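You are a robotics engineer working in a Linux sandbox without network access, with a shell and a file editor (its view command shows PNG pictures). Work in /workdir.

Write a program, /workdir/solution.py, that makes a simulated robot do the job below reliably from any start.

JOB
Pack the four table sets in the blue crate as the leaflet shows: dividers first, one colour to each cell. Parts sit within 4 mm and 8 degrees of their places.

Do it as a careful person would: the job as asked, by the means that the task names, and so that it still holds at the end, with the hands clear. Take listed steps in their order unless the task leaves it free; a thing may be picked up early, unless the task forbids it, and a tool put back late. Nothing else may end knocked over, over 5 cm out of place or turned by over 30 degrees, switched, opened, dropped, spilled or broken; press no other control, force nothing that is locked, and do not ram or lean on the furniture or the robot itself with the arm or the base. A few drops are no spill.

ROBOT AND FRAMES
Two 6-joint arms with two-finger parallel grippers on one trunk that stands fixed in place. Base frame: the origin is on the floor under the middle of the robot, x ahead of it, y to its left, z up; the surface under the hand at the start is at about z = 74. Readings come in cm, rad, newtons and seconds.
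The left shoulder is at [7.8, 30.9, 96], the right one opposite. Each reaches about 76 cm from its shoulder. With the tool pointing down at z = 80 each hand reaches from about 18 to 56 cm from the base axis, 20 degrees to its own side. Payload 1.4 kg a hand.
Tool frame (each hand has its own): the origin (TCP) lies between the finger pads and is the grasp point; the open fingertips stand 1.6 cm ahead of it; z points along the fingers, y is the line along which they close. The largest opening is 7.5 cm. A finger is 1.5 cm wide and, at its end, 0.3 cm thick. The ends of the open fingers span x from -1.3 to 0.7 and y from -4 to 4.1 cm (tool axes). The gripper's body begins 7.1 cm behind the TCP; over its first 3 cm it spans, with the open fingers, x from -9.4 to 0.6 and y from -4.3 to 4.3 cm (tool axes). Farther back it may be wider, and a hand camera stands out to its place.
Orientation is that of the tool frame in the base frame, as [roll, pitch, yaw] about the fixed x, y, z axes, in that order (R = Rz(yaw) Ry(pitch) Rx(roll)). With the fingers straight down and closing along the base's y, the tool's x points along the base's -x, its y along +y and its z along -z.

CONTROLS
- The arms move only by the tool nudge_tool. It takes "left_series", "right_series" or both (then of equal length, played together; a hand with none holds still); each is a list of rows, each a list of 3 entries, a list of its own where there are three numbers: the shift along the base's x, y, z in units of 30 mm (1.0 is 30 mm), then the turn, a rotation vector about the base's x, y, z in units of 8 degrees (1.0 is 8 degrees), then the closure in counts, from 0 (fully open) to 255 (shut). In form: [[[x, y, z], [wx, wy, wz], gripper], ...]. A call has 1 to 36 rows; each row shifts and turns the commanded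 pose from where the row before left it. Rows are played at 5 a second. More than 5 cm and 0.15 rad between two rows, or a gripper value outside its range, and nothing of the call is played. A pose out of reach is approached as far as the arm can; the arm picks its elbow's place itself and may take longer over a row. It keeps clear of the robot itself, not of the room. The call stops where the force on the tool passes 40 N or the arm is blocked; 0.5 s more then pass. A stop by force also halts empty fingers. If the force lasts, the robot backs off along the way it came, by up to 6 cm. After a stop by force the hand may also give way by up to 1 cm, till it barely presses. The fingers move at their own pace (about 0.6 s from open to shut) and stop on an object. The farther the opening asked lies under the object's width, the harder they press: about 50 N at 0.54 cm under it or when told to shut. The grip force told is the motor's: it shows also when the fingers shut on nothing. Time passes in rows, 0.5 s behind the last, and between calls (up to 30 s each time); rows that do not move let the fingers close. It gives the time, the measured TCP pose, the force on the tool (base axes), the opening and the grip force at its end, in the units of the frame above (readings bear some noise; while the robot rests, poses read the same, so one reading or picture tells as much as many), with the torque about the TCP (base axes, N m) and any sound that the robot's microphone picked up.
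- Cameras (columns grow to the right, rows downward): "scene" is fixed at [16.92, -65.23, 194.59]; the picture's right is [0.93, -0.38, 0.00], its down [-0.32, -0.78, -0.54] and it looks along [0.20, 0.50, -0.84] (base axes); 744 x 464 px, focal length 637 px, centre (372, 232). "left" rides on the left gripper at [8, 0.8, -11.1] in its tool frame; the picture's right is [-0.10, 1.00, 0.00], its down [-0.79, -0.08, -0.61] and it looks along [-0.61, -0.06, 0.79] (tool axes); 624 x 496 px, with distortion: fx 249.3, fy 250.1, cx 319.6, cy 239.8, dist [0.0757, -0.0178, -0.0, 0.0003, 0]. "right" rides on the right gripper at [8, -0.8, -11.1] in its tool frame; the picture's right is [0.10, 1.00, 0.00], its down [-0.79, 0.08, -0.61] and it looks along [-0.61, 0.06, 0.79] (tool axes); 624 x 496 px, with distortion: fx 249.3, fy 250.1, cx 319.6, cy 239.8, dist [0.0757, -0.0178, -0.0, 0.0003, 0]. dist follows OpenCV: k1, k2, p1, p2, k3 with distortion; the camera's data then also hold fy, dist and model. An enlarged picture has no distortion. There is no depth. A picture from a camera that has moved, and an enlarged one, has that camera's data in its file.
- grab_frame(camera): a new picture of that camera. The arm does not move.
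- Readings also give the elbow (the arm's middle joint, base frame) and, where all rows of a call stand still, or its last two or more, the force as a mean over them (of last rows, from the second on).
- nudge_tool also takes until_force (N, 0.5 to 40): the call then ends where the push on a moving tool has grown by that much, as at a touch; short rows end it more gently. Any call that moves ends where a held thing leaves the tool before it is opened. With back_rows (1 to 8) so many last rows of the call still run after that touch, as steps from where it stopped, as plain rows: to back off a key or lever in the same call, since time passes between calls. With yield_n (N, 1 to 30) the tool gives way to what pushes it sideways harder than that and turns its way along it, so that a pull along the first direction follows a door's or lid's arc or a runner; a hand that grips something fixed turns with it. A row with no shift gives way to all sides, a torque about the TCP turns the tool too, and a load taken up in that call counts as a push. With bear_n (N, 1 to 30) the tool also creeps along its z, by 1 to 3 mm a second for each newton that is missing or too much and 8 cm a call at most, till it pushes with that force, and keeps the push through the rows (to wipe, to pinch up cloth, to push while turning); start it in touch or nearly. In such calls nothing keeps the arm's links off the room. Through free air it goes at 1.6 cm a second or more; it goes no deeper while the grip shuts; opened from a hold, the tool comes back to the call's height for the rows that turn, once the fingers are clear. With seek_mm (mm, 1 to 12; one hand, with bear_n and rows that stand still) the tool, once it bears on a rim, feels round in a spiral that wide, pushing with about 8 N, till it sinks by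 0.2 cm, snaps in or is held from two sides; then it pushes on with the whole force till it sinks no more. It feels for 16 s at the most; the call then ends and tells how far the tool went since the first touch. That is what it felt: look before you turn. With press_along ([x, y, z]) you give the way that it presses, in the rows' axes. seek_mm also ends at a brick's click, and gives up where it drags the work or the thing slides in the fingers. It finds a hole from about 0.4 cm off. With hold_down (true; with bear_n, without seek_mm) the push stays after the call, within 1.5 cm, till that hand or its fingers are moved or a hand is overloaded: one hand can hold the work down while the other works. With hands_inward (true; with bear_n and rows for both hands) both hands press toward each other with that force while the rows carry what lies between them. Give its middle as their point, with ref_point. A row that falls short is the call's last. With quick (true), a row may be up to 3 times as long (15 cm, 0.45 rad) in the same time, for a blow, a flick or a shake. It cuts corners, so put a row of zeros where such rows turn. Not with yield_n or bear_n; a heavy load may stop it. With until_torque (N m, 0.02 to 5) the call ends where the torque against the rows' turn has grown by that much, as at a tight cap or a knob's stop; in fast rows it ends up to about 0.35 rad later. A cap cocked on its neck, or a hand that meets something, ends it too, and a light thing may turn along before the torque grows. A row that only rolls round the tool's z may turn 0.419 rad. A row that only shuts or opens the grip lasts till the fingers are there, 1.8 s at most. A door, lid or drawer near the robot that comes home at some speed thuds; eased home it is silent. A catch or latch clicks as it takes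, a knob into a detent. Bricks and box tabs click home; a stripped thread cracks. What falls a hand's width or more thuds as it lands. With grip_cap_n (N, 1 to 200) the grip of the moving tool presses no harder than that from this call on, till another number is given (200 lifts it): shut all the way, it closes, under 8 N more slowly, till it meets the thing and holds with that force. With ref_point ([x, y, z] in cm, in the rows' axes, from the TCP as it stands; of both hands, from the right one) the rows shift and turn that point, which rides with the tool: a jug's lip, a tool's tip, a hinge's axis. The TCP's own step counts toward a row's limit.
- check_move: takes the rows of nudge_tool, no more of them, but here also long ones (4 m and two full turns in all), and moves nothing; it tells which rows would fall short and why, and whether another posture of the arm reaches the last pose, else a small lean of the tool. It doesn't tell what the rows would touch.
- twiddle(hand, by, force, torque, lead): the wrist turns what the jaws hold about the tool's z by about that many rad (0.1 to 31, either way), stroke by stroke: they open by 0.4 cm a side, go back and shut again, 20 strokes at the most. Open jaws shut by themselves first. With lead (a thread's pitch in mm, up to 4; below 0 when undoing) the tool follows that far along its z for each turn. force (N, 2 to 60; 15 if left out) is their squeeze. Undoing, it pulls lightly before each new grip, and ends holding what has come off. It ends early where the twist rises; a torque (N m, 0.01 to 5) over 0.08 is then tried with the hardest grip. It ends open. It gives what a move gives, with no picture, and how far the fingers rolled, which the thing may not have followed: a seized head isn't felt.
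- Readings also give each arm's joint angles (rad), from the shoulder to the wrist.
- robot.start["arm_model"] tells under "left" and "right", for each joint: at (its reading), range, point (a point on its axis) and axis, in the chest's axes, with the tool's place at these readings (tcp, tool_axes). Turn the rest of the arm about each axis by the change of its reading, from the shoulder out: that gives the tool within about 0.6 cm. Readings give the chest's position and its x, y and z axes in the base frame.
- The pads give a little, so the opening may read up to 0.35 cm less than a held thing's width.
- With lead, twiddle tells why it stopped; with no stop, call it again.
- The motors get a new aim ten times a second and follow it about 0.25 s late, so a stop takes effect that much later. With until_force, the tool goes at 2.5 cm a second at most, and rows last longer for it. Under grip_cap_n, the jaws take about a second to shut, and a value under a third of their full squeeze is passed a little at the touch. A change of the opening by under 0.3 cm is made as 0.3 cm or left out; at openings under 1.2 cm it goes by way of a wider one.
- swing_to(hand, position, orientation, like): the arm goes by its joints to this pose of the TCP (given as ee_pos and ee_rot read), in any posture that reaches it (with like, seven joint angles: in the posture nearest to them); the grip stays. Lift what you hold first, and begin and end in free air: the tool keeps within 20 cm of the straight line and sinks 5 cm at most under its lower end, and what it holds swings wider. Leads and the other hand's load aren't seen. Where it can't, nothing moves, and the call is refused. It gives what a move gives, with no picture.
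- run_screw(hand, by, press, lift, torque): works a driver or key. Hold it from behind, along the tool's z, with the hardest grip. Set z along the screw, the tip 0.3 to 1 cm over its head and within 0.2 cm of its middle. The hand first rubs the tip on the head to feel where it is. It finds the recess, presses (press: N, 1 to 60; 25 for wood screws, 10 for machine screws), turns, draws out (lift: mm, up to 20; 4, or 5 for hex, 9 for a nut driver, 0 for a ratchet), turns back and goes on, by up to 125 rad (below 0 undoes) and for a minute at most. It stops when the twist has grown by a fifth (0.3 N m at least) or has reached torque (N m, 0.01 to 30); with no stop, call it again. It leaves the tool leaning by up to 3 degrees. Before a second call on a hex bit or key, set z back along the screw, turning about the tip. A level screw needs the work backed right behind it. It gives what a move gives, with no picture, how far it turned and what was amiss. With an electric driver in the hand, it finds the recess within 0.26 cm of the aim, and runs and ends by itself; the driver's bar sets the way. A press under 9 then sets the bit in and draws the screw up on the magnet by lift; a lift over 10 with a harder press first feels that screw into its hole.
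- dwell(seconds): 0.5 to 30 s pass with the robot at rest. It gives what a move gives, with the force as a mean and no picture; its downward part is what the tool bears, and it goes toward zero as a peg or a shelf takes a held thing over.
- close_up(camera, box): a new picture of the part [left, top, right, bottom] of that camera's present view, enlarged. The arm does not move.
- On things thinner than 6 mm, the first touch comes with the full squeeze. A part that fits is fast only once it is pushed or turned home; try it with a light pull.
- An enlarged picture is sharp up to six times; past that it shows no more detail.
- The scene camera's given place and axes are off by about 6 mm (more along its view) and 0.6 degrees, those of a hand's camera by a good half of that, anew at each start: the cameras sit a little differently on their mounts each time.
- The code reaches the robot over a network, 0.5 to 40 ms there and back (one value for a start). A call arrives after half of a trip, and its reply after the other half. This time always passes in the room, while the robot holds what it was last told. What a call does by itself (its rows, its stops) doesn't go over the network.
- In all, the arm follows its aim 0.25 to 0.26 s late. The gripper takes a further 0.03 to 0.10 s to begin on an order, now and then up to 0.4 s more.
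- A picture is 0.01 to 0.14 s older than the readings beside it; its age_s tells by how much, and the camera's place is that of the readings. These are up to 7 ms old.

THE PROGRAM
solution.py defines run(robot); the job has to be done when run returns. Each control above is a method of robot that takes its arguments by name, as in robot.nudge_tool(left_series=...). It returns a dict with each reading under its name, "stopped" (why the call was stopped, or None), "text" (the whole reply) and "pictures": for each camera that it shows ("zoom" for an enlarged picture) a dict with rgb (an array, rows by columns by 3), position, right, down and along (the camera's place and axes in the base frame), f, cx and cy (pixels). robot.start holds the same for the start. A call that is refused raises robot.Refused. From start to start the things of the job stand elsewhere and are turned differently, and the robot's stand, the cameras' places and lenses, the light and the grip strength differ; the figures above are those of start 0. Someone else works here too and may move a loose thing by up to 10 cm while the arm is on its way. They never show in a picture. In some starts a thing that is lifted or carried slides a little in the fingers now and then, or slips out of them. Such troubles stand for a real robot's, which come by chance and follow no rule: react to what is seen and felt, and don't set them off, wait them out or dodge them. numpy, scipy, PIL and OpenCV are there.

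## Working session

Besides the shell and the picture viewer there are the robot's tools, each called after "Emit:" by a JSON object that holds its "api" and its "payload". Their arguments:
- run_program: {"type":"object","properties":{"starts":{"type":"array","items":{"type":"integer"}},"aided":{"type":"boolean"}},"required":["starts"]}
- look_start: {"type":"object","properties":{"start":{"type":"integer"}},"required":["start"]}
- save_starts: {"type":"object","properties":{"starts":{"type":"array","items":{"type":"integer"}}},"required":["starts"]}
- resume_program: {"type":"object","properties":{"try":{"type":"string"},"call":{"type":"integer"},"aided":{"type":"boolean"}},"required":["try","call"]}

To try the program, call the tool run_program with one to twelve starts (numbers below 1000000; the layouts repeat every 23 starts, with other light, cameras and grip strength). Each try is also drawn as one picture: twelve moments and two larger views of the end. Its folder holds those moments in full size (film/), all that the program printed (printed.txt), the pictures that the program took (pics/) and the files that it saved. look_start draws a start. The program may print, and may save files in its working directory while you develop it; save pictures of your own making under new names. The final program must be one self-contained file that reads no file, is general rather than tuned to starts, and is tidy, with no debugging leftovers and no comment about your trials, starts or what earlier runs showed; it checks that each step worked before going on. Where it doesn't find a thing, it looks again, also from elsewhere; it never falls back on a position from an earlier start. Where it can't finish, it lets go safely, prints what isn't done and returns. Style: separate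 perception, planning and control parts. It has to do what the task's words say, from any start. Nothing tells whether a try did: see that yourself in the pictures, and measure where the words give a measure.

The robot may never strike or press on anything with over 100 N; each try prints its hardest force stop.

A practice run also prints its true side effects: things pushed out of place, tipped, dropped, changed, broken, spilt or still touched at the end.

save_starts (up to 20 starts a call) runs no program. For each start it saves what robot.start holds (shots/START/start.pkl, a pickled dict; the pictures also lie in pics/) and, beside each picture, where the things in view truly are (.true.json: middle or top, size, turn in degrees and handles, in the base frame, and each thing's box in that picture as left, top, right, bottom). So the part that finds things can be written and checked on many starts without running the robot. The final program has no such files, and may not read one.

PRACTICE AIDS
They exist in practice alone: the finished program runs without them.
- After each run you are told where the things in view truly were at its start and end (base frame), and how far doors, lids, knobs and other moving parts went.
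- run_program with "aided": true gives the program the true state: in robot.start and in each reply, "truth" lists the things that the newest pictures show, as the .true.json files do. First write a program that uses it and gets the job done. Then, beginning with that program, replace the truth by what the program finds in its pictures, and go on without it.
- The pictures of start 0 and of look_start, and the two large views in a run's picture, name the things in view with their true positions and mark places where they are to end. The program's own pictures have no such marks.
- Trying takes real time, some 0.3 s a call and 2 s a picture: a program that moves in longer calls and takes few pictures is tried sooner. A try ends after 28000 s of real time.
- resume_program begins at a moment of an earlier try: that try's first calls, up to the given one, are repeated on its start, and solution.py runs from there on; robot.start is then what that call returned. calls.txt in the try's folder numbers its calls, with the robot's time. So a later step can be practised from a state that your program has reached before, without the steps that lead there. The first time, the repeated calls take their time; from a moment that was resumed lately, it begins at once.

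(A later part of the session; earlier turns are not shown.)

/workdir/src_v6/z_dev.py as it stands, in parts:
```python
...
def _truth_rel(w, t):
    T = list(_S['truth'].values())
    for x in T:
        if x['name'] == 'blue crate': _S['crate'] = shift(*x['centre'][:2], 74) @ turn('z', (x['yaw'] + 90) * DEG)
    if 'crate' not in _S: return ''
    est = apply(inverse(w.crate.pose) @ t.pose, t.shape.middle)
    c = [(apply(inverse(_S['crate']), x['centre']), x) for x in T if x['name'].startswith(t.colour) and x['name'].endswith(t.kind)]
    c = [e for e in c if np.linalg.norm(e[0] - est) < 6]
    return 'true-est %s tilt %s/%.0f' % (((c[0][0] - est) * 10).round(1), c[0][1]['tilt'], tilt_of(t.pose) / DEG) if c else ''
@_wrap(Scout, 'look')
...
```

View /tmp/a.png

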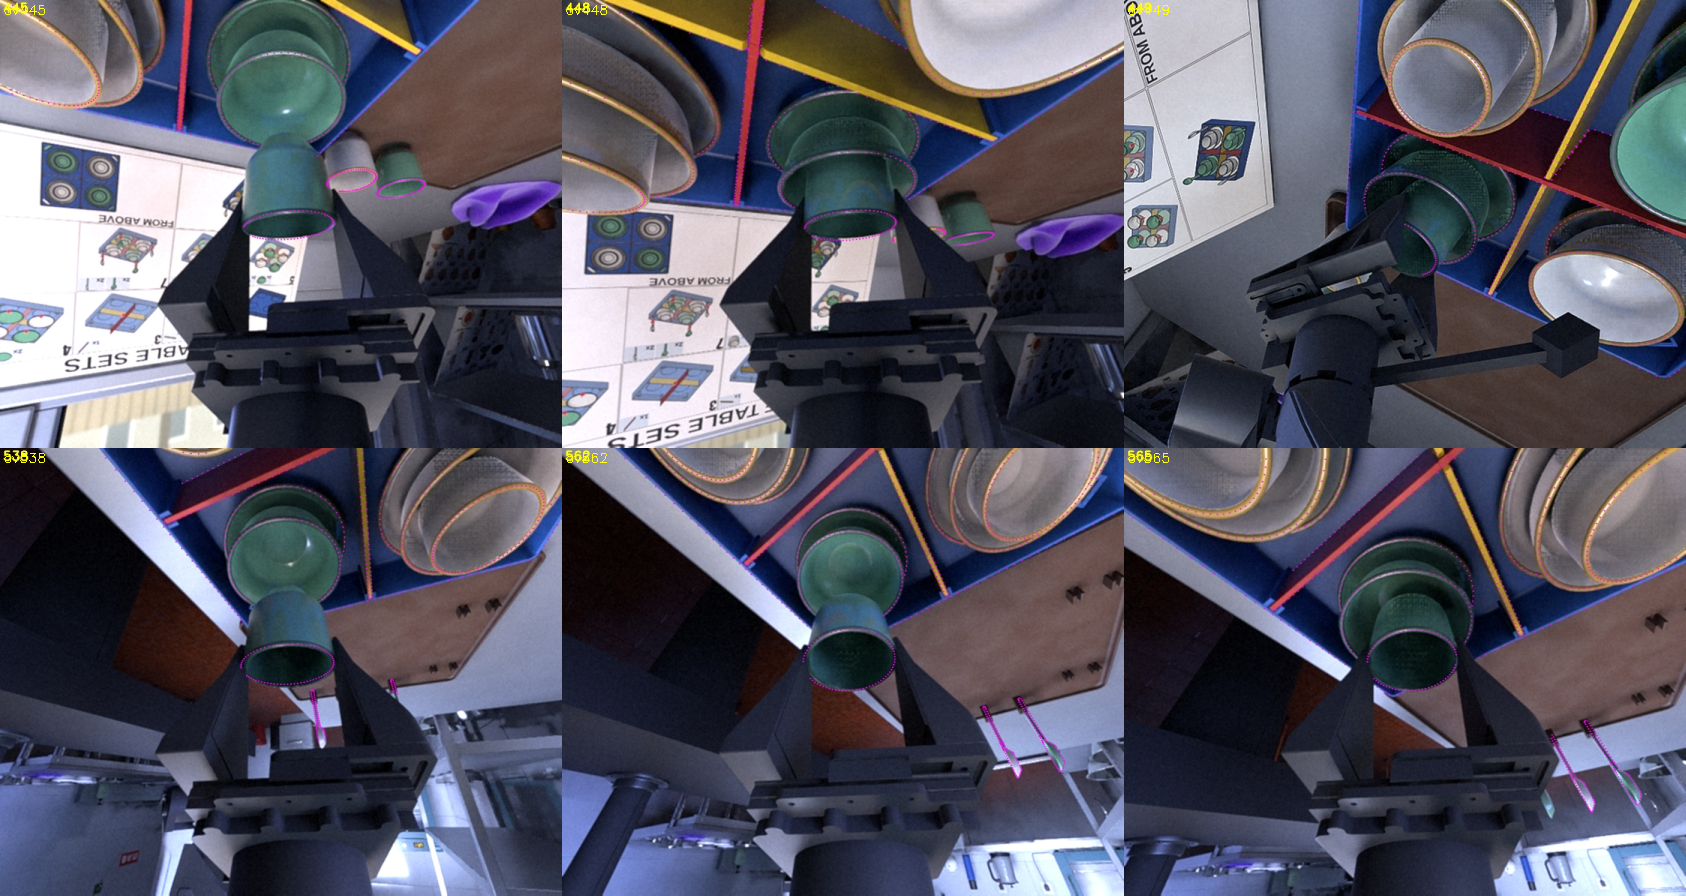

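```bash
cd /workdir && sed -n 1,125p src/b_shapes.py; sed -n 1,235p src/c_perception.py
```

```text
# ------------------------------------------------------------------------------------------------------
# Shapes. The origin of a thing is the middle of its foot, with z up.
# ------------------------------------------------------------------------------------------------------

BEAD_RADIUS = 0.15

# Points on visible edges, each with the outward normal of the plane through the edge and the eye, and with whether
# the thing goes on beyond it, in shade.
Outline = namedtuple('Outline', 'points normals shaded')


def joined(outlines):
    return Outline(*(np.concatenate(column) for column in zip(*outlines)))


def box(x, y, z):
    return np.array(list(itertools.product(x, y, z)), float)


def circle(count):
    angles = np.arange(count) * 2 * math.pi / count
    return np.stack([np.cos(angles), np.sin(angles), np.zeros(count)], axis=1)


def behind(points, triangles, slack):
    """Which points lie more than slack behind a triangle, as seen from the origin."""
    first, second, third = triangles.transpose(1, 0, 2)
    duals = np.stack([np.cross(second, third), np.cross(third, first), np.cross(first, second)])
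    volumes = (duals[0] * first).sum(axis=1)
    weights = (duals / np.where(abs(volumes) < 1e-9, np.inf, volumes)[:, None]) @ points.T
    distances = np.linalg.norm(points, axis=1)
    return ((weights > 0).all(axis=0) & (weights.sum(axis=0) * (distances - slack) > distances)).any(axis=0)


class Solid:
    """A convex body."""

    def __init__(self, points):
        hull = ConvexHull(points)
        self.corners = points[hull.vertices]
        self.low, self.high = points.min(axis=0), points.max(axis=0)
        self.planes = np.unique(hull.equations.round(5), axis=0)
        self.triangles = points[hull.simplices]
        normals = hull.equations[:, :3]
        self.creases = [(points[np.delete(hull.simplices[face], k)], normals[[face, other]])
                        for (face, k), other in np.ndenumerate(hull.neighbors)
                        if face < other and normals[face] @ normals[other] < 0.9999]

    def crease_points(self, spacing):
        """Points along the edges, with the edge's direction and the normals of its two faces."""
        for (start, end), faces in self.creases:
            count = math.ceil(np.linalg.norm(end - start) / spacing)
            for i in range(count):
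                yield start + (end - start) * (i + 0.5) / count, unit(end - start), faces

    def distance(self, points, limit):
        """The distance to the nearest point, up to a limit; negative if a point is inside."""
        near = points[((points > self.low - limit) & (points < self.high + limit)).all(axis=1)]
        return (near @ self.planes[:, :3].T + self.planes[:, 3]).max(axis=1).min(initial=limit)


class Shape:
    """A union of convex bodies. Faces that are seen more obliquely than by the angle gloss only mirror the room."""

    def __init__(self, pieces, bulky=False, gloss=0.0, ridged=False):
        self.solids, self.gloss = [Solid(piece) for piece in pieces], gloss
        self.corners = np.concatenate([solid.corners for solid in self.solids])
        self.triangles = np.concatenate([solid.triangles for solid in self.solids])
        creases = [entry for solid in self.solids for entry in solid.crease_points(0.45)]
        self.edge_points, self.edge_directions, self.edge_faces = (np.array(column) for column in zip(*creases))
        self.ridges = ridged & (abs(self.edge_directions[:, 2]) > 0.999) & (abs(self.edge_faces.prod(axis=1)).sum(axis=1) < 0.01)
        points = np.concatenate([self.corners, self.surface_points(400) if bulky else self.edge_points])
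        self.cloud = points[np.unique((points / 0.3).round(), axis=0, return_index=True)[1]]
        self.middle = (self.corners.min(axis=0) + self.corners.max(axis=0)) / 2
        self.radius = np.linalg.norm(self.corners - self.middle, axis=1).max()

    def outline(self, eye):
        rays = self.edge_points - eye
        facing = np.einsum('nfi,ni->nf', self.edge_faces, unit(rays))
        rim = (facing.min(axis=1) < -self.gloss) & (facing.max(axis=1) > -self.gloss)
        rim |= self.ridges & (facing.max(axis=1) < -0.3)
        rim &= abs((unit(rays) * self.edge_directions).sum(axis=1)) < 0.97
        normals = unit(np.cross(self.edge_directions[rim], rays[rim]))
        normals *= np.sign((normals * self.edge_faces[rim].sum(axis=1)).sum(axis=1))[:, None]
        free = ~behind(rays[rim] + 0.05 * normals, self.triangles - eye, -1e3) | (facing[rim].max(axis=1) < 0)
        return Outline(self.edge_points[rim][free], normals[free], np.full(free.sum(), False))

    def surface_points(self, count):
        """Points spread evenly over the surface."""
        random = np.random.default_rng(0)
        sides = self.triangles[:, 1:] - self.triangles[:, :1]
        areas = np.cumsum(np.linalg.norm(np.cross(sides[:, 0], sides[:, 1]), axis=1))
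        chosen = self.triangles[np.searchsorted(areas, (np.arange(count) + 0.5) / count * areas[-1])]
        return np.einsum('nk,nki->ni', random.dirichlet([2, 2, 2], count), chosen)


class Vessel(Shape):
    """A dish, bowl or cup: a turned wall, given as (radius, height) pairs, under a beaded rim."""

    def __init__(self, wall, rim):
        self.wall = np.array(wall, float)
        self.rim_radius, self.rim_z = rim
        profile = wall[:-1] + [(self.rim_radius + BEAD_RADIUS, self.rim_z + BEAD_RADIUS / 2)]
        super().__init__([np.concatenate([radius * circle(28) + z * Z for radius, z in profile])])

    def rim_points(self, count):
        return self.rim_radius * circle(count) + self.rim_z * Z

    def outline(self, eye):
        """The bead's middle line. From below, the wall hides its far side."""
        points, side = self.rim_points(72), np.sign(eye[2] - self.rim_z)
        normals = side * unit(np.cross(points - eye, np.cross(Z, points)))
        free = np.full(72, True) if side > 0 else ~behind(points - eye, self.triangles - eye, 1.0)
        return Outline(points[free], normals[free], np.full(free.sum(), False))


class Crate(Shape):
    """The crate, with a slot in the middle of each wall and a pocket in each corner."""
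    HALF, HEIGHT, FLOOR, CELL, POCKET, POCKET_TOP = 13.1, 4.6, 0.4, 6.475, 11.05, 3.4

    def __init__(self):
        wall = box((self.HALF - 0.3, self.HALF), (-self.HALF, self.HALF), (0, self.HEIGHT))
        slot = box((12.0, 12.8), (-0.5, 0.5), (0, self.HEIGHT))


# ======================================================================================================
# PERCEPTION
# ======================================================================================================

RANDOM = np.random.default_rng(1)
PROFILE_STEP = 0.5


def colour_share(rgb, colour):
    """How surely pixels have a colour, from 0 to 1."""
    red, green, blue = np.moveaxis(rgb + 10, -1, 0)
    if colour == 'green':
        return np.minimum(ramp(red / green, 0.93, 0.84), ramp(blue / green, 1.15, 1.04))
    if colour == 'blue':
        return np.minimum.reduce([ramp(red / blue, 0.72, 0.6), ramp(red / green, 0.9, 0.82),
                                  ramp(green / blue, 0.9, 0.8)])
    if colour == 'yellow':
        return np.minimum.reduce([ramp(blue / green, 0.7, 0.55), ramp(green / red, 0.58, 0.68),
                                  ramp(green / red, 1.1, 1.0)])
    if colour == 'red':
        return np.minimum(ramp(green / red, 0.6, 0.48), ramp(blue / red, 0.7, 0.55))
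    grey = np.minimum.reduce([ramp(red / green, 1.24, 1.14), ramp(red / green, 0.8, 0.88),
                              ramp(blue / green, 0.7, 0.8)])
    if colour == 'white':
        return np.minimum.reduce([grey, ramp(blue / green, 1.45, 1.3), ramp(green, 35, 55)])
    return ramp(green, 130, 100)


def brightness(rgb):
    return rgb.mean(axis=-1) + 25


def ochre(rgb):
    return (rgb[..., 1] - rgb[..., 2]) / brightness(rgb)


class View:
    """A picture without distortion, with its camera's name and pose, and the arms' triangles in its axes."""

    def __init__(self, camera, picture, pose, robot):
        self.camera, self.pose, self.robot = camera, pose, robot
        self.rgb = np.asarray(picture['rgb'], np.float32)
        self.focal = picture['f']
        self.centre = np.array([picture['cx'], picture['cy']], float)
        self.size = np.array(self.rgb.shape[1::-1])

    def project(self, points):
        return points[..., :2] / np.maximum(points[..., 2:], 0.5) * self.focal + self.centre

    def rays(self, pixels):
        return np.column_stack([(pixels - self.centre) / self.focal, np.ones(len(pixels))])

    def contains(self, points, margin=4):
        pixels = self.project(points)
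        return (points[..., 2] > 2) & ((pixels > margin) & (pixels < self.size - 1 - margin)).all(axis=-1)

    @staticmethod
    def sample(image, pixels):
        pixels = np.clip(pixels, -1e4, 1e4).astype(np.float32)
        return cv2.remap(image, pixels, None, cv2.INTER_LINEAR, borderMode=cv2.BORDER_REPLICATE)

    def mask_of(self, triangles):
        """The pixels that triangles cover."""
        mask = np.zeros(self.rgb.shape[:2], np.uint8)
        for triangle in self.project(triangles[(triangles[..., 2] > 0.5).all(axis=1)]):
            cv2.fillConvexPoly(mask, triangle.round().astype(np.int32), 1)
        return cv2.dilate(mask, np.ones((3, 3), np.uint8)) > 0

    def nearness_of(self, triangles):
        """For each pixel, one over the depth of the highest triangle there."""
        triangles = triangles[(triangles[..., 2] > 0.5).all(axis=1)]
        triangles = triangles[np.argsort(triangles.mean(axis=1) @ self.pose[2, :3])]
        numbers = np.zeros(self.rgb.shape[:2], np.int32)
        for number, triangle in enumerate(self.project(triangles), 1):
            cv2.fillConvexPoly(numbers, triangle.round().astype(np.int32), number)
        planes = np.vstack([0 * Z, np.linalg.pinv(triangles).sum(axis=2)])[numbers.ravel()]
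        return (planes * self.rays(np.argwhere(numbers >= 0)[:, ::-1])).sum(axis=1).reshape(numbers.shape)

    def likeness(self, thing, distance):
        """For each pixel, how well it could show the thing's telling colour. The crate's covers what is in it."""
        smooth = cv2.GaussianBlur(self.rgb, (0, 0), 0.7)

        def disc(width):
            return cv2.getStructuringElement(cv2.MORPH_ELLIPSE, (int(width * self.focal / distance) + 2 | 1,) * 2)

        if thing.kind == 'crate':
            return cv2.morphologyEx(colour_share(smooth, thing.colour), cv2.MORPH_CLOSE, np.ones_like(disc(9)))
        if thing.colour != 'white':
            return colour_share(smooth, thing.colour)
        if thing.painted:
            ridges = ramp(cv2.morphologyEx(ochre(smooth), cv2.MORPH_TOPHAT, disc(0.9)), 0.04, 0.1)
            return cv2.dilate(ridges * ramp(smooth[..., 0] - smooth[..., 1], 0, 8), disc(0.3))
        light = np.log(brightness(smooth))
        return colour_share(smooth, 'white') * ramp(cv2.morphologyEx(light, cv2.MORPH_TOPHAT, disc(6)), 0.05, 0.25)


# ------------------------------------------------------------------------------------------------------
# Fitting an outline to the edges in a picture
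# ------------------------------------------------------------------------------------------------------

class Profiles:
    """The colours along the normals of an outline's points, and what they tell of edges; scale is in pixels per cm."""

    def __init__(self, view, pixels, across, scale, offsets):
        places = pixels[:, None] + offsets[:, None] * across[:, None]
        along = (across[:, ::-1] * (-1, 1) * np.maximum(0.16 * scale, 1.2)[:, None])[:, None]
        rgb = sum(view.sample(view.rgb, places + k * along) for k in np.linspace(-1, 1, 5)) / 5
        self.offsets, self.bead = offsets, BEAD_RADIUS * scale
        self.rgb = gaussian_filter1d(rgb, 1.0, axis=1)
        self.slope = gaussian_filter1d(rgb, 1.4, axis=1, order=1) / PROFILE_STEP / brightness(rgb)[..., None]

    def beside(self, values, distance):
        steps = np.rint(np.reshape(distance, (-1, 1)) / PROFILE_STEP).astype(int)
        return np.take_along_axis(values, np.clip(np.arange(len(self.offsets)) + steps, 0, len(self.offsets) - 1), 1)

    def sides(self, colour):
        """How surely a colour lies just inside and just outside of each offset."""
        share = colour_share(self.rgb, colour)
        return self.beside(share, -2), self.beside(share, 2.5)

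    def edges(self, thing, shaded):
        """Gives, per offset, how well an edge of a thing there fits, and that edge's exact offset."""
        if thing.round:
            strength, match = self.painted_bead() if thing.painted else self.plain_bead(thing.colour)
        elif thing.kind == 'spoon':
            strength, match = self.glazed_edge(thing.colour)
        else:
            strength, match = np.where(shaded[:, None], self.step_into_shade(thing.colour), self.border(thing.colour))
        before, after = self.beside(strength, -PROFILE_STEP), self.beside(strength, PROFILE_STEP)
        peaks = (strength > before) & (strength > after)
        fractions = peaks * (after - before) / np.maximum(4 * strength - 2 * (before + after), 1e-9)
        return peaks * match * strength / (strength + 0.04), self.offsets + PROFILE_STEP * fractions

    def border(self, colour):
        inside, outside = self.sides(colour)
        match = inside * (1 - (0.45 if colour == 'dark' else 1.0) * outside)
        if colour in DIVIDERS:
            # Over the crate, a divider's glossy side takes on so much blue that only the crate's own blue tells its end.
            inside, outside = self.sides('blue')
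            match = np.maximum(match, 0.8 * outside * (1 - inside))
        return np.linalg.norm(self.slope, axis=2), match

    def step_into_shade(self, colour):
        return np.maximum(-self.slope.sum(axis=2) / 1.7, 0), np.maximum(*self.sides(colour))

    def glazed_edge(self, colour):
        """Glaze mirrors its surroundings, so any clear edge may be the one."""
        inside, outside = self.sides(colour)
        return np.maximum(np.linalg.norm(self.slope, axis=2) - 0.035, 0), 0.65 + 0.35 * (inside - 0.6 * outside)

    def painted_bead(self):
        tint = ochre(self.rgb)
        core = sum(self.beside(tint, k * self.bead) for k in np.linspace(-1, 1, 7)) / 7
        flanks = self.beside(tint, -self.bead - 2), self.beside(tint, self.bead + 2)
        return np.maximum(core - sum(flanks) / 2, 0), ramp(core - np.maximum(*flanks), 0.01, 0.06)

    def plain_bead(self, colour):
        """Two edges that run on side by side, next to the vessel's smooth inside, which may lie in deep shade."""
        contrast = np.linalg.norm(gaussian_filter1d(self.slope, 0.8, axis=0), axis=2)
        both = np.sqrt(self.beside(contrast, -self.bead) * self.beside(contrast, self.bead))
        unrest = (self.beside(contrast, -2 * self.bead - 2) + self.beside(contrast, -3 * self.bead - 3)) / 2
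        glaze = np.maximum(colour_share(self.rgb, colour), 0.6 * ramp(brightness(self.rgb), 50, 40))
        return np.maximum(both - unrest - 0.05, 0), self.beside(glaze, -self.bead - 2)


def vote(evidence, offsets, jacobian, spread, tolerance):
    """The twist, among random ones, that puts the most outline points near fitting edges."""
    root, best = np.linalg.cholesky(spread), np.zeros((1, 6))
    for width in (1.2, 0.5, 0.25):
        reach = max(1.0, tolerance * width) / PROFILE_STEP
        near = gaussian_filter1d(maximum_filter1d(evidence, int(2 * reach) | 1, axis=1), reach / 2, axis=1)
        trials = np.concatenate([best, np.resize(best, (500, 6)) + width * RANDOM.standard_normal((500, 6))])
        places = np.rint((trials @ root.T @ jacobian.T - offsets[0]) / PROFILE_STEP).astype(int)
        scores = near[np.arange(len(near)), np.clip(places, 0, len(offsets) - 1)].mean(axis=1)
        best = trials[np.argsort(0.004 * (trials ** 2).sum(axis=1) - scores)[:10]]
    return root @ best[0]


# A fitted pose in the camera's axes. The edges alone ask for the twist that solves information @ twist = pull.
# Of count visible points the share quality lies on edges; surprise is the squared deviation from the expected pose.
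Sighting = namedtuple('Sighting', 'pose information pull quality count surprise')


def visible_outline(view, thing, pose, blockers):
    outline = thing.shape.outline(inverse(pose)[:3, 3])
    points = apply(pose, outline.points)
    shown = view.contains(points)
    shown[shown] = ~behind(points[shown], blockers, 0.25)
    return Outline(*(column[shown] for column in outline))


def colour_fill(view, thing, pose, blockers):
    """The share of a thing's visible part that has its colour."""
    points = apply(pose, thing.shape.surface_points(48))
    points = points[view.contains(points) & ~behind(points, blockers, 0.25)]
    return colour_share(view.sample(view.rgb, view.project(points)[None]), thing.colour).mean() if len(points) else 0.5


def fit_outline(view, thing, expected, spread, blockers, start=None):
    """Fits a thing's pose near the expected one, whose twist has the covariance spread. None if too little shows."""
    prior = np.zeros((7, 7))
    prior[:6, :6], prior[6, 6] = np.linalg.inv(spread), 1.0
    pose, doubt = (expected, spread) if start is None else (start, spread / 9)
    for step in range(5):
        points, normals, shaded = visible_outline(view, thing, pose, blockers)
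        if len(points) < 14:
            return None
        seen, across = apply(pose, points), normals @ pose[:2, :3].T
        scale = view.focal / (seen[:, 2] * np.linalg.norm(across, axis=1))
        jacobian = scale[:, None] * np.column_stack([normals, np.cross(points, normals)])
        noise = np.hypot(0.5, 0.025 * scale)
        deviation = np.minimum(np.sqrt(((jacobian @ doubt) * jacobian).sum(axis=1) + 2 * noise ** 2), 16)
        reach = math.ceil(3 * deviation.max() + BEAD_RADIUS * scale.max() + 4)
        offsets = np.arange(-reach, reach + 0.1, PROFILE_STEP)
        evidence, exact = Profiles(view, view.project(seen), unit(across), scale, offsets).edges(thing, shaded)
        if step < 2 and np.median(deviation / noise) > 2.5:
            pose = pose @ from_twist(vote(evidence, offsets, jacobian, doubt, np.median(deviation) / 2))
            rough = jacobian / np.median(deviation)
            doubt = np.linalg.inv(np.linalg.inv(doubt) + 25 * rough.T @ rough / len(points))
            continue

        weighed = evidence * np.exp(-0.5 * (offsets / (1.5 * deviation[:, None])) ** 2)
        chosen = np.arange(len(points)), weighed.argmax(axis=1)
        found, fitting = exact[chosen], ramp(evidence[chosen], 0.12, 0.35)
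        # The seventh unknown lets the whole outline seem a little too wide or too narrow.
        design = np.column_stack([jacobian, np.hypot(0.25, 0.02 * scale)])
        so_far, change = np.append(twist_between(expected, pose), 0), np.zeros(7)
        for width in (deviation, (deviation + noise) / 2, noise, noise):
            weights = fitting / noise ** 2 / (1 + ((found - design @ change) / (2 * width)) ** 2) ** 2
            normal, pull = design.T * weights @ design, design.T @ (weights * found)
            change = np.linalg.solve(normal + prior, pull - prior @ so_far)
        quality = np.mean(fitting * (abs(found - design @ change) < 2.5 * noise))
        information = normal[:6, :6] - np.outer(normal[:6, 6], normal[:6, 6]) / (normal[6, 6] + 1)
```

```bash
cd /workdir && cat dev/rp.py dev/h.py; for r in runs/02[1-4]_*; do echo "== $r"; awk '/PUT [gw]cup/{on=1; printf "%s ", $4} /  grip/{if(on==1){on=2}} on==1&&/ look /{s=$0; sub(/.*\| d/,"",s); printf "%s |", s} /PLACED [gw]cup/{s=$0; sub(/.*PLACED [a-z0-9]+/,"",s); sub(/tilt.*/,"",s); print " =>" s; on=0}' $r/log.txt | sed -E 's/ +/ /g; s/\[ /[/g; s/ \]/]/g; s/\.([] ])/\1/g; s/true-est/te/g; s/tilt /t/g'; done
```

```text
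exec(open('/workdir/dev/h.py').read())
class _U(pickle.Unpickler):
    def find_class(s,m,n):
        return globals()[n] if n in globals() and not m.startswith(('numpy','scipy','coll')) else super().find_class(m,n)
def load(run,name):
    run='/workdir/runs/'+run
    w,vs,extra=_U(open(f'{run}/{name}.pkl','rb')).load()
    for t in w.things: t.shape=SHAPES.get(t.kind) or DIVIDERS[t.colour]
    for t in w.things: vars(t).setdefault('conviction',math.inf)
    vars(w).setdefault('mishaps',[])
    files=sorted(glob.glob(run+'/pics/*zoom.png'),key=lambda f:int(f.split('/')[-1].split('_')[0])); V=[]
    for k,n,cam,pose,robot in vs:
        v=View(cam,loadpic(files[k]),pose,robot); v.n=n; V.append(v)
    return w,V,extra
def overlay(w,view,k=1,gain=1.3,extra=[]):
    it=[]
    for t,P,c in [(t,t.pose,(255,0,255)) for t in w.things]+[(t,P,(0,255,255)) for t,P in extra]:
        pose=inverse(view.pose)@P
        o=visible_outline(view,t,pose,w.blockers(view,t,pose)); it.append((apply(pose,o.points),c,''))
    im=draw(view,it,k,gain); cv2.putText(im,str(getattr(view,'n','')),(5,20),0,.7,(0,255,255),2); return im
import sys,glob,json,pickle,time,os
os.environ['OMP_NUM_THREADS']='1';os.environ['OPENBLAS_NUM_THREADS']='1'
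for _f in sorted(glob.glob('/workdir/src/[a-y]_*.py')): exec(compile(open(_f).read(),_f,'exec'))
np.set_printoptions(precision=2,suppress=True,linewidth=170)
def undist(p):
    p=dict(p)
    if p.get('dist') is not None:
        K=np.array([[p['f'],0,p['cx']],[0,p['fy'],p['cy']],[0,0,1]]);K2=K.copy();K2[1,1]=p['f']
        p['rgb']=cv2.undistort(np.ascontiguousarray(p['rgb']),K,np.array(p['dist']),None,K2)
    return p
def loadpic(f):
    j=json.load(open(f[:-3]+'json')); j['rgb']=cv2.imread(f)[:,:,::-1]; return undist(j)
def draw(view,items,k=2,gain=1.3):
    im=cv2.resize(np.clip(view.rgb[:,:,::-1]*gain,0,255).astype(np.uint8),None,fx=k,fy=k,interpolation=cv2.INTER_CUBIC)
    for pts,col,txt in items:
        u=(view.project(pts)+.5)*k-.5
        for p in u: cv2.circle(im,(int(p[0]*16),int(p[1]*16)),14,col,-1,cv2.LINE_AA,4)
        if txt and len(u): cv2.putText(im,txt,tuple(u.mean(0).astype(int)),0,.45,(0,255,255),1)
    return im
def overlay(w,view,k=2,txt={},gain=1.3):
    it=[]
    for t in w.things:
        pose=inverse(w.cameras[view.camera].pose)@t.pose
        o=visible_outline(view,t,pose,w.blockers(view.camera,t,pose)); it.append((apply(pose,o.points),(255,0,255),txt.get(t,'')))
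    return draw(view,it,k,gain)
def sheet(ims,nc,out='/workdir/dev/a.png'):
    H=max(i.shape[0] for i in ims);W=max(i.shape[1] for i in ims)
    ims=[np.pad(i,((0,H-i.shape[0]),(0,W-i.shape[1]),(0,0))) for i in ims]
    while len(ims)%nc: ims.append(ims[0]*0)
    cv2.imwrite(out,np.vstack([np.hstack(ims[i:i+nc]) for i in range(0,len(ims),nc)]))
def truth_pose(t):
    kind=t['name'].split()[-1]; col=t['name'].split()[0]
    T=shift(t['centre'][0],t['centre'][1],t['foot_top_z'][0])@turn('z',(t['yaw']+(0 if kind=='divider' else 90))*DEG)
    if kind=='spoon': T=T@shift(-.35)
    return kind,col,T
== runs/021_start50
== runs/021_start54
gcup8 [3.4 -0.4 -1.1 0 0.3 0] | [-2.3 0.2 0.9 -0 -0.5 -0] | => [-1 -1.8 -0.2] 
wcup17 [0 0 0 0 0 0] te [-0.6 -0.9 0.2] t1/1 | [-3 -0.5 0.5 -0.2 2.1 -0.1] te [1.3 0.5 -0.2] t1/3 | => [2.4 0.3 0.1] 
wcup3 [-0.7 0.1 2.2 0.2 -0.3 0] te [0.4 -0.6 -1.8] t1/0 | [-0 0.1 -0.7 -0 0.7 -0] te [-0.2 -0.7 -0.5] t1/1 | => [1.7 0.1 0] 
gcup6 [-2.7 -2.6 2.2 -2.2 1.5 -0.7] te [0.4 -2 -1.4] t2/3 | [1.1 0.2 -0.3 -0.1 -0.3 -0] te [0.2 -1.6 -0.7] t1/0 | => [1.6 -1.2 0.5] 
== runs/022_start56
wcup6 [0 0 0 0 0 0] te [-1.2 -0.1 0] t1/1 | [-2 2.4 1.3 1.1 0.1 0.6] te [0.2 -2.1 -0.5] t0/1 | => [1.7 -2.3 -0.1] 
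gcup12 [4.7 -1.8 -1.5 -1.2 0.3 -0.6] | [-3.3 1.1 1.4 0.5 -0.2 0.2] | => [-1.5 -1.6 0.1] 
wcup2 [0 0 0 0 0 0] te [-1 0.5 0] t1/1 | [0.5 0.6 1.3 0.6 -0.6 0.3] te [-1.3 -0.3 -1] t1/0 | => [-1.1 -1 0] 
gcup8 [6 1.3 1.4 1.2 -3.2 0.5] te [-5.1 1.4 -1.1] t0/3 | [-2.7 -0.3 0.7 -0.5 -0.1 -0.2] te [-2.3 0.3 -1.2] t3/1 | => [-2.6 1.9 0.1] 
gcup8 [2.2 -0.2 -1.9 0.1 1.2 0] te [-2.7 0.2 1.6] t1/2 | [-1 -0.2 1.1 -0.4 -0.9 -0.1] te [-1.4 0.7 0.4] t1/1 | => [-1.8 -1.6 0.1] 
== runs/022_start66
wcup1 [3.7 -3 2.9 -1.4 -3 -0.1] te [-4.5 0.9 -1.8] t3/3 | [-2.3 -0.2 -0 -0.4 -0.1 -0.4] te [-2.1 1.7 -2.3] t5/1 | => [-2.7 0.3 0.1] 
wcup1 [-1.8 -1 1.1 -0.8 0.4 -0.2] te [0.5 -1.7 -2.1] t1/1 | [0.9 0.5 -1.4 0.5 0.1 0.1] te [-0.3 -0.5 -0.4] t0/1 | => [-0.6 -0.8 -0] 
gcup6 [-1.7 -0.4 -1.2 -0.4 1.9 -0.3] te [-1.1 -0.2 1.9] t2/3 | [2.4 -1.7 1.6 -1 -2.5 -0.6] te [-1.5 -0.1 -0.2] t1/2 | => [-2.8 -1.2 0.1] 
gcup6 [-1.6 -1.3 2.7 -1.1 1.7 -0.1] te [-0.5 -3.1 -3] t1/3 | [0.8 0.9 -0.9 1.1 -0.3 -0] te [-0.2 -1.9 -1.5] t3/1 | => [0.7 -1 -0] 
gcup5 [0 0 0 0 0 0] | [-1.2 -1.6 0.6 -2 0.8 -1.2] | => [0.7 0.6 0.1] 
wcup7 [-3.1 -2.9 1.8 -3.1 0.3 -1.5] te [0.7 -2.4 -1] t3/4 | [1.1 -0.1 -0.3 -0.2 0.4 -0.1] te [0.2 0.1 -0.5] t0/1 | => [0.9 -1.6 0] 
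== runs/022_start73
wcup9 [-2.7 -2 -0.5 -2.7 3.3 -1.9] te [-1.8 -1.5 0.5] t3/4 | [-0 0 0 0 -0 0] te [-3.7 -1 0.8] t2/0 | => [-1.2 2.1 0.1] 
wcup9 [-1.6 0.2 2.2 0.1 0.3 0] te [1 -0.1 -1.5] t1/1 | [1.4 -0.5 -0.9 -0.2 -0.3 -0.1] te [-0.5 -0.9 -1] t0/0 | => [0.3 0.8 0] 
gcup4 [-16.4 -1.2 2.5 2 2.2 1.6] te [12.2 8.5 -2.1] t1/4 | [18.2 0.8 -1.2 -1.8 -3.5 -3] te [-0.3 -0.5 0.2] t2/3 | => [4.4 0.8 -0.2] 
gcup4 [-0.9 -1.9 -1.8 -1.4 1.5 -0.4] te [-0.7 -0.5 1.2] t2/2 | [-0.8 -0 1.9 -0.2 -1 -0] te [-0.3 -0.1 0.1] t0/1 | => [0.7 0 -0.1] 
gcup8 [0.2 0.9 0.2 0.7 0.1 0.3] | [-0.4 -0.9 0.2 -0.5 -0.2 -0.2] | => [-1.6 -0.4 -0.2] 
wcup7 [0 0 0 0 0 0] te [-0.2 -0.7 0.2] t1/1 | [-0.3 0.2 0.8 0.4 -0.4 0.2] te [-0.4 -0.5 -0.1] t1/1 | => [-0.3 1.8 0.1] 
== runs/022_start83
wcup16 [0 0 0 0 0 0] te [-1.5 0.1 0] t1/1 | [-1.3 -0.1 1.6 0.4 0.1 0.2] te [-0.6 0.6 -0.8] t1/1 | => [0.3 -0.2 0.1] 
gcup9 [4.2 -4.1 1.2 -3.7 -1.8 -1.2] | [-0.9 -0.1 -0.3 -0.1 0.4 -0] | => [-1.2 0.4 0.2] 
gcup11 [5.5 -1.4 -1.4 -1.1 -0.2 -0.5] te [-4.9 1.3 1.2] t2/1 | [2.6 -0.3 1.9 -0 -3.1 -0.1] te [-6.2 1.7 -0.1] t1/2 | => [-2.8 1.1 0.5] 
gcup11 [-1.8 -3 -0.1 -2.1 0.7 -0.3] te [-0.8 0.5 -0.8] t1/2 | [0.7 0.6 0.3 0.5 -0.8 0] te [-1.4 0.9 -1] t2/1 | => [-1 -2.9 0.2] 
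wcup12 [0 0 0 0 0 0] te [0.5 0.3 -0.5] t1/1 | [-0.5 1 0.4 0.8 0.8 0.3] te [1.5 -1.2 -0.1] t0/1 | => [2.7 -0.4 -0] 
== runs/023_start106
== runs/023_start47
wcup13 [-9.1 0.1 -2.7 0.8 9.6 0.6] te [1.7 2.1 2.3] t1/10 | [7.2 0.2 4.8 -1.3 -9.5 -1] te [0.4 -0.6 -0.8] t9/9 | => [-0.4 1.1 0.2] 
gcup14 [-2.1 0.9 -0.1 -0.1 1 -0] | [0.8 -0.6 -0.3 -0.2 -0.4 -0.1] | => [2.8 0.5 0.1] 
gcup15 [-7 0.2 3 -0.6 0.5 -0.3] te [3.2 4.9 -2] t0/1 | [3.3 -0.6 -0.9 -0.2 -0.3 -0.1] te [1.3 2.5 -1.1] t0/1 | => [0.8 0.1 0.2] 
wcup8 [0 0 0 0 0 0] te [0.2 0.7 0.1] t0/0 | [-1 0.2 0.9 0.5 0.5 0.1] te [1 0.6 -0.6] t0/1 | => [-0.2 -0.2 0.1] 
== runs/023_start62
wcup3 [3.2 0.1 1.7 1 -1.5 1] te [-2.1 1.1 -1.3] t1/2 | [-4.2 -0 -0.8 -0.2 0.9 -0.1] te [0.7 1.5 -1.3] t2/1 | => [-1.6 1.7 -0.3] 
wcup3 [0.5 0.4 0.7 0.4 -0.5 0.1] te [0.5 -0.8 -1.4] t0/1 | [0.5 -0.7 -1 -0.5 0.4 -0.1] te [-0.1 0.1 -0.7] t1/1 | => [0 -0.1 -0] 
gcup10 [0 0 0 0 0 0] te [0.5 -0.7 1.1] t0/0 | [-1.1 -1.1 0.8 -1 -0.6 -0.6] te [0.7 0.9 -0.1] t0/1 | => [1.8 0.9 -0.4] 
gcup10 [-1 -1.8 -1.8 -1.3 1.3 -0.3] te [0.7 0.5 1.5] t2/2 | [0.6 0.8 0 0.6 0.1 0.2] te [-0.6 1.6 0.6] t0/0 | => [-1.5 -0.5 0] 
gcup8 [0 0 0 0 0 0] | [-1.7 -0.4 -0.1 -0.6 0.7 -0.3] | => [2 -2.5 -0.1] 
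gcup8 [1.5 0.7 -0.4 0.7 -0.2 0.3] | [-0.8 0.1 0.1 -0 -0.1 -0] | => [0.5 -0.8 0.2] 
wcup6 [-1.8 0.5 0.9 0.5 -0 0.2] te [0.6 -0.2 -0.9] t1/1 | [-0.2 0 -0.4 0.3 0.8 0.1] te [1.1 0.3 -1] t1/1 | => [0.7 -0.6 0.1] 
== runs/023_start96
wcup12 [0 0 0 0 0 0] te [-1.4 -1.1 0.1] t2/0 | [0 0 0 0 0 0] te [-1.6 -1.8 0.3] t1/1 |gcup11 [0 0 0 0 0 0] te [0.2 -0.8 1.1] t0/1 | [-0 -0.8 1.2 -1 -0.7 -0.6] te [-0.4 -0.6 -0.7] t0/1 | => [0.6 -0.9 0.2] 
gcup15 [5.1 -0.9 -0.7 -0.3 0.2 -0.2] | [-3.5 0.2 1.6 0.1 -0.9 0.1] | => [0.3 0.4 -0.2] 
wcup6 [0 0 0 0 0 0] te [-0.5 -0.5 1.2] t0/0 | [-0.2 -0.4 0.9 -0 -0.3 -0] te [-1 -1 -0.6] t0/0 | => [-0.4 -0.9 -0] 
wcup18 [-3.1 2.1 2.2 2 1.7 0.4] te [2.5 0.7 -2.3] t2/3 | [2.7 -1 -1.5 -0.6 -1 -0.2] te [0.2 -1 -0.4] t1/1 | => [-0.3 0.8 0.2] 
== runs/024_start106
wcup9 [-3.1 -0 1.5 -0 1.1 -0] te [0.2 -0.6 -0.2] t0/1 | [-0.2 0.5 0.1 0.5 0.2 0.2] te [-0.3 0.2 -1] t1/0 | => [-0.3 -0 -0.2] 
gcup7 [4.6 -2.4 1.7 -1.5 -3 -0.7] te [-4.3 -1.4 -0.8] t1/3 | [-1.9 0 0.8 -0.1 -0.5 -0] te [-2.5 -0.5 -1.2] t4/0 | => [-3.6 -3.4 -0] 
gcup7 [3.3 -0.1 -0.6 0.5 -0.9 0.1] te [-2.9 -1.2 0.8] t2/1 | [-2.3 0.5 1.1 0.2 0.5 0.1] te [-0.5 0.1 -0.2] t2/1 | => [-2.1 0.2 0.1] 
wcup1 [0.5 0.3 1.3 0.4 -0.7 0.1] te [0.7 0.2 -1.1] t0/1 | [-1.2 0.2 -0.3 0.1 1 0] te [-0.1 -0.4 0] t1/1 | => [0.2 -0.4 0] 
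gcup20 [-6.7 -1.2 3.4 -0.4 2.8 -0.2] | [5.7 -0.2 -1.8 -0.4 -1.8 -0.1] | => [-0.1 -2.7 0.5] 
gcup20 [-3.4 -3.8 4.9 -3.1 -0.1 -0.6] | [3.2 0.4 -2 0 -0.5 0] | => [3.3 -3.7 0.4] 
gcup20 [2.2 -2.6 -0.4 -3 -1.5 0.1] | [-1.9 -0.9 1.1 -1.1 1.2 0] | => [1.2 -2.7 0.2] 
gcup20 [0.9 -0.4 0.7 -0.2 -0.7 -0.1] | [-0.5 0.1 0.5 0.3 0.2 -0] | => [0.8 1.1 -0] 
== runs/024_start123
gcup14 [-1.8 1.5 0.2 0.4 1.6 0.2] | [1.3 -0.3 -0.6 0 0.1 0] | => [1.1 -0.2 0] 
wcup15 [-4.3 2.1 3.1 1.4 0.6 0.5] te [-1.2 -3 -2.3] t1/1 | [2 -1 -1.6 -0.8 0.5 -0.3] te [-0.6 -0.8 -0.7] t2/1 | => [0.1 -1.1 -0.1] 
gcup12 [6.7 0.4 0.8 0.5 -4 0.1] te [0.7 4.9 -0.1] t0/4 | [-5.6 0 0.4 -0.3 2.8 -0.1] te [0.5 0.7 0] t4/3 | => [2.2 -0.3 0.4] 
wcup20 [-1.6 -0 1.2 0.1 -0.1 0] te [0.4 -0.7 -1.7] t1/0 | [1.7 0.2 -0.6 0 -0.4 0] te [0.4 -0.2 -0.5] t1/1 | => [0.4 -0.8 0.4] 
```

```bash
cd /workdir && cat dev/slides.py; python3 dev/slides.py 2>&1 | cut -c1-220 | tail -30; sed -n 125,211p src/b_shapes.py | grep -n -i -E "Vessel|shaded|Outline|BRIMS"; sed -n 235,250p src/c_perception.py; grep -n "outline(" src/[c-g]*.py | grep -v fit_outline
```

```text
import sys,re,numpy as np
for r in sys.argv[1:]:
    out=[];n=0;cur=None
    for l in open(r+'/log.txt'):
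        if ' PUT ' in l: cur=l.split()[3]; n+=1; k=0
        elif cur and ' look ' in l and '| d [' in l:
            d=np.array(re.search(r'\| d \[([^]]*)\]',l).group(1).split(),float); k+=1
            if np.linalg.norm(d[:3])>3.0 or np.linalg.norm(d[3:])>4: out.append('%s#%d:%.0fmm/%.0f'%(cur[:4],k,np.linalg.norm(d[:3]),np.linalg.norm(d[3:])))
            if k==2: cur=None
    print(r[5:],n,*out)
8:    def outline(self, eye):
17:                sides.append(Outline(points + rounding * (0.87 * outward + 0.5 * Z), normals, np.full(44, True)))
19:                sides.append(Outline(points + rounding * normals, normals, np.full(44, False)))
42:          'dish': Vessel([(3.0, 0), (4.47, 1.2), (5.12, 2.2)], (5.05, 2.25)),
43:          'bowl': Vessel([(2.1, 0), (3.4, 1.2), (4.05, 2.4), (4.42, 4.5)], (4.365, 4.65)),
44:          'cup': Vessel([(1.55, 0), (2.3, 0.9), (2.6, 1.8), (2.8, 5.4)], (2.75, 5.65))}
57:BRIMS = {'spoon': loop(np.vstack([SPOON_SIDE, SPOON_SIDE[::-1] * (1, -1, 1)]), 36),
        information = normal[:6, :6] - np.outer(normal[:6, 6], normal[:6, 6]) / (normal[6, 6] + 1)
        pull = pull[:6] - normal[:6, 6] * pull[6] / (normal[6, 6] + 1) - information @ change[:6]
        pose, doubt = pose @ from_twist(change[:6]), np.linalg.inv(prior[:6, :6] + information / 30)
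        if step and abs(design[:, :6] @ change[:6]).max() < 0.3:
            break
    twist = twist_between(expected, pose)
    return Sighting(pose, information, pull, quality, len(points), twist @ prior[:6, :6] @ twist)


# ------------------------------------------------------------------------------------------------------
# Searching a picture for a thing by its colour
# ------------------------------------------------------------------------------------------------------

def poses_from_twists(twists):
    poses = np.tile(np.eye(4), (len(twists), 1, 1))
    poses[:, :3, :3], poses[:, :3, 3] = Rotation.from_rotvec(twists[:, 3:]).as_matrix(), twists[:, :3]
src/c_perception.py:186:def visible_outline(view, thing, pose, blockers):
src/c_perception.py:187:    outline = thing.shape.outline(inverse(pose)[:3, 3])
src/c_perception.py:207:        points, normals, shaded = visible_outline(view, thing, pose, blockers)
src/c_perception.py:330:            points = apply(self.from_room @ other.pose, other.shape.outline(apply(inverse(other.pose), view.pose[:3, 3])).points)
src/d_world.py:77:    def outline(self, eye):
src/d_world.py:78:        outline = super().outline(eye)
src/d_world.py:426:            shown = sighting.count / len(thing.shape.outline(inverse(sighting.pose)[:3, 3]).points)
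```

```bash
cd /workdir && python3 dev/slides.py runs/01[89]_* runs/02*_* 2>&1 | sed -E 's/[gw]cup#[^ ]+ ?//g' | cut -c1-250 | tail -30; sed -n 130,146p src/b_shapes.py
```

```text
018_start13 10 ydiv#1:13mm/1 wbow#1:6mm/4 gbow#1:9mm/5 gbow#2:3mm/1 wbow#1:6mm/4
018_start2 6 gdis#2:4mm/1 gdis#1:3mm/1
019_start2 23 wdis#1:3mm/2 gdis#1:3mm/1 gbow#1:4mm/2 gbow#1:16mm/18 wbow#1:4mm/1 gbow#1:4mm/1 gbow#1:4mm/3 gspo#1:3mm/7 gspo#2:28mm/20 wspo#1:6mm/4 wspo#1:4mm/5 gspo#1:10mm/5 gspo#2:18mm/18
019_start4 22 rdiv#1:9mm/1 wdis#1:3mm/1 gdis#1:4mm/1 gdis#2:3mm/1 wbow#1:4mm/2 wbow#1:4mm/2 gbow#1:5mm/0 gbow#1:5mm/1 gbow#1:5mm/1 gbow#1:5mm/3 gbow#1:4mm/1 
020_start16 5 wspo#1:5mm/5 gspo#1:4mm/2
020_start3 2 wspo#1:18mm/8
021_start50 1
021_start54 22 rdiv#1:4mm/0 gbow#1:6mm/3 gbow#2:5mm/1 wspo#1:3mm/1 wspo#1:6mm/2 gspo#1:4mm/3
022_start56 22 wbow#1:3mm/2 wbow#1:3mm/2 gbow#1:3mm/1 gspo#1:3mm/4 wspo#1:4mm/3 wspo#1:3mm/2 wspo#1:6mm/3 gspo#1:6mm/3
022_start66 26 ydiv#1:3mm/2 rdiv#1:3mm/0 gbow#1:4mm/2 gbow#2:6mm/1 gbow#1:5mm/2 gbow#2:5mm/1 gbow#2:4mm/1 gbow#1:3mm/2 gspo#1:12mm/7 gspo#1:9mm/10 gspo#2:2mm/5 gspo#1:4mm/4 wspo#1:3mm/1 wspo#1:6mm/6 wspo#1:5mm/2
022_start73 28 ydiv#1:3mm/1 gdis#1:3mm/2 wbow#1:4mm/2 gbow#1:3mm/2 gbow#1:3mm/2 wbow#1:3mm/1 gspo#1:4mm/1 gspo#1:4mm/4 gspo#1:3mm/3 wspo#1:19mm/6
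022_start83 23 gdis#1:4mm/1 gbow#1:4mm/2 wbow#1:3mm/2 wbow#2:3mm/1 
023_start106 5 ydiv#1:11mm/1 rdiv#2:5mm/1 wdis#1:4mm/2
023_start47 19 gbow#1:4mm/2 gbow#1:3mm/2 wbow#1:4mm/2 wbow#1:4mm/2 gspo#1:5mm/2 wspo#1:3mm/1
023_start62 25 wbow#1:4mm/2 gbow#1:3mm/2 wbow#1:4mm/2 gbow#1:4mm/2 gspo#1:6mm/4 wspo#1:3mm/4 gspo#1:3mm/1 gspo#1:3mm/2 wspo#1:4mm/3
023_start96 22 ydiv#1:5mm/1 wdis#1:3mm/2 wdis#2:3mm/1 wbow#1:3mm/1 wbow#1:3mm/2 gbow#1:6mm/2 gbow#2:5mm/1 gspo#1:5mm/4 wspo#1:4mm/3
024_start106 25 gbow#1:4mm/2 gspo#1:6mm/3 wspo#1:20mm/9 wspo#2:16mm/7
024_start123 20 rdiv#1:4mm/0 gbow#1:4mm/1 wbow#1:3mm/2 gbow#2:4mm/1 gspo#1:3mm/1 gspo#1:3mm/2 gspo#1:3mm/4
                                    for quarter in range(4) for piece in (wall, slot, pocket)])

    def outline(self, eye):
        """The outer side of the walls' rounded tops."""
        rounding, sides = 0.12, []
        for outward in circle(4):
            along = np.cross(Z, outward)
            points = ((self.HALF - rounding) * outward + (self.HEIGHT - rounding) * Z
                      + np.linspace(-12.5, 12.5, 44)[:, None] * along)
            normals = unit(np.cross(points - eye, along))
            if eye @ outward > self.HALF + 0.06 * eye[2]:
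                sides.append(Outline(points + rounding * (0.87 * outward + 0.5 * Z), normals, np.full(44, True)))
            else:
                sides.append(Outline(points + rounding * normals, normals, np.full(44, False)))
        return joined(sides)
```

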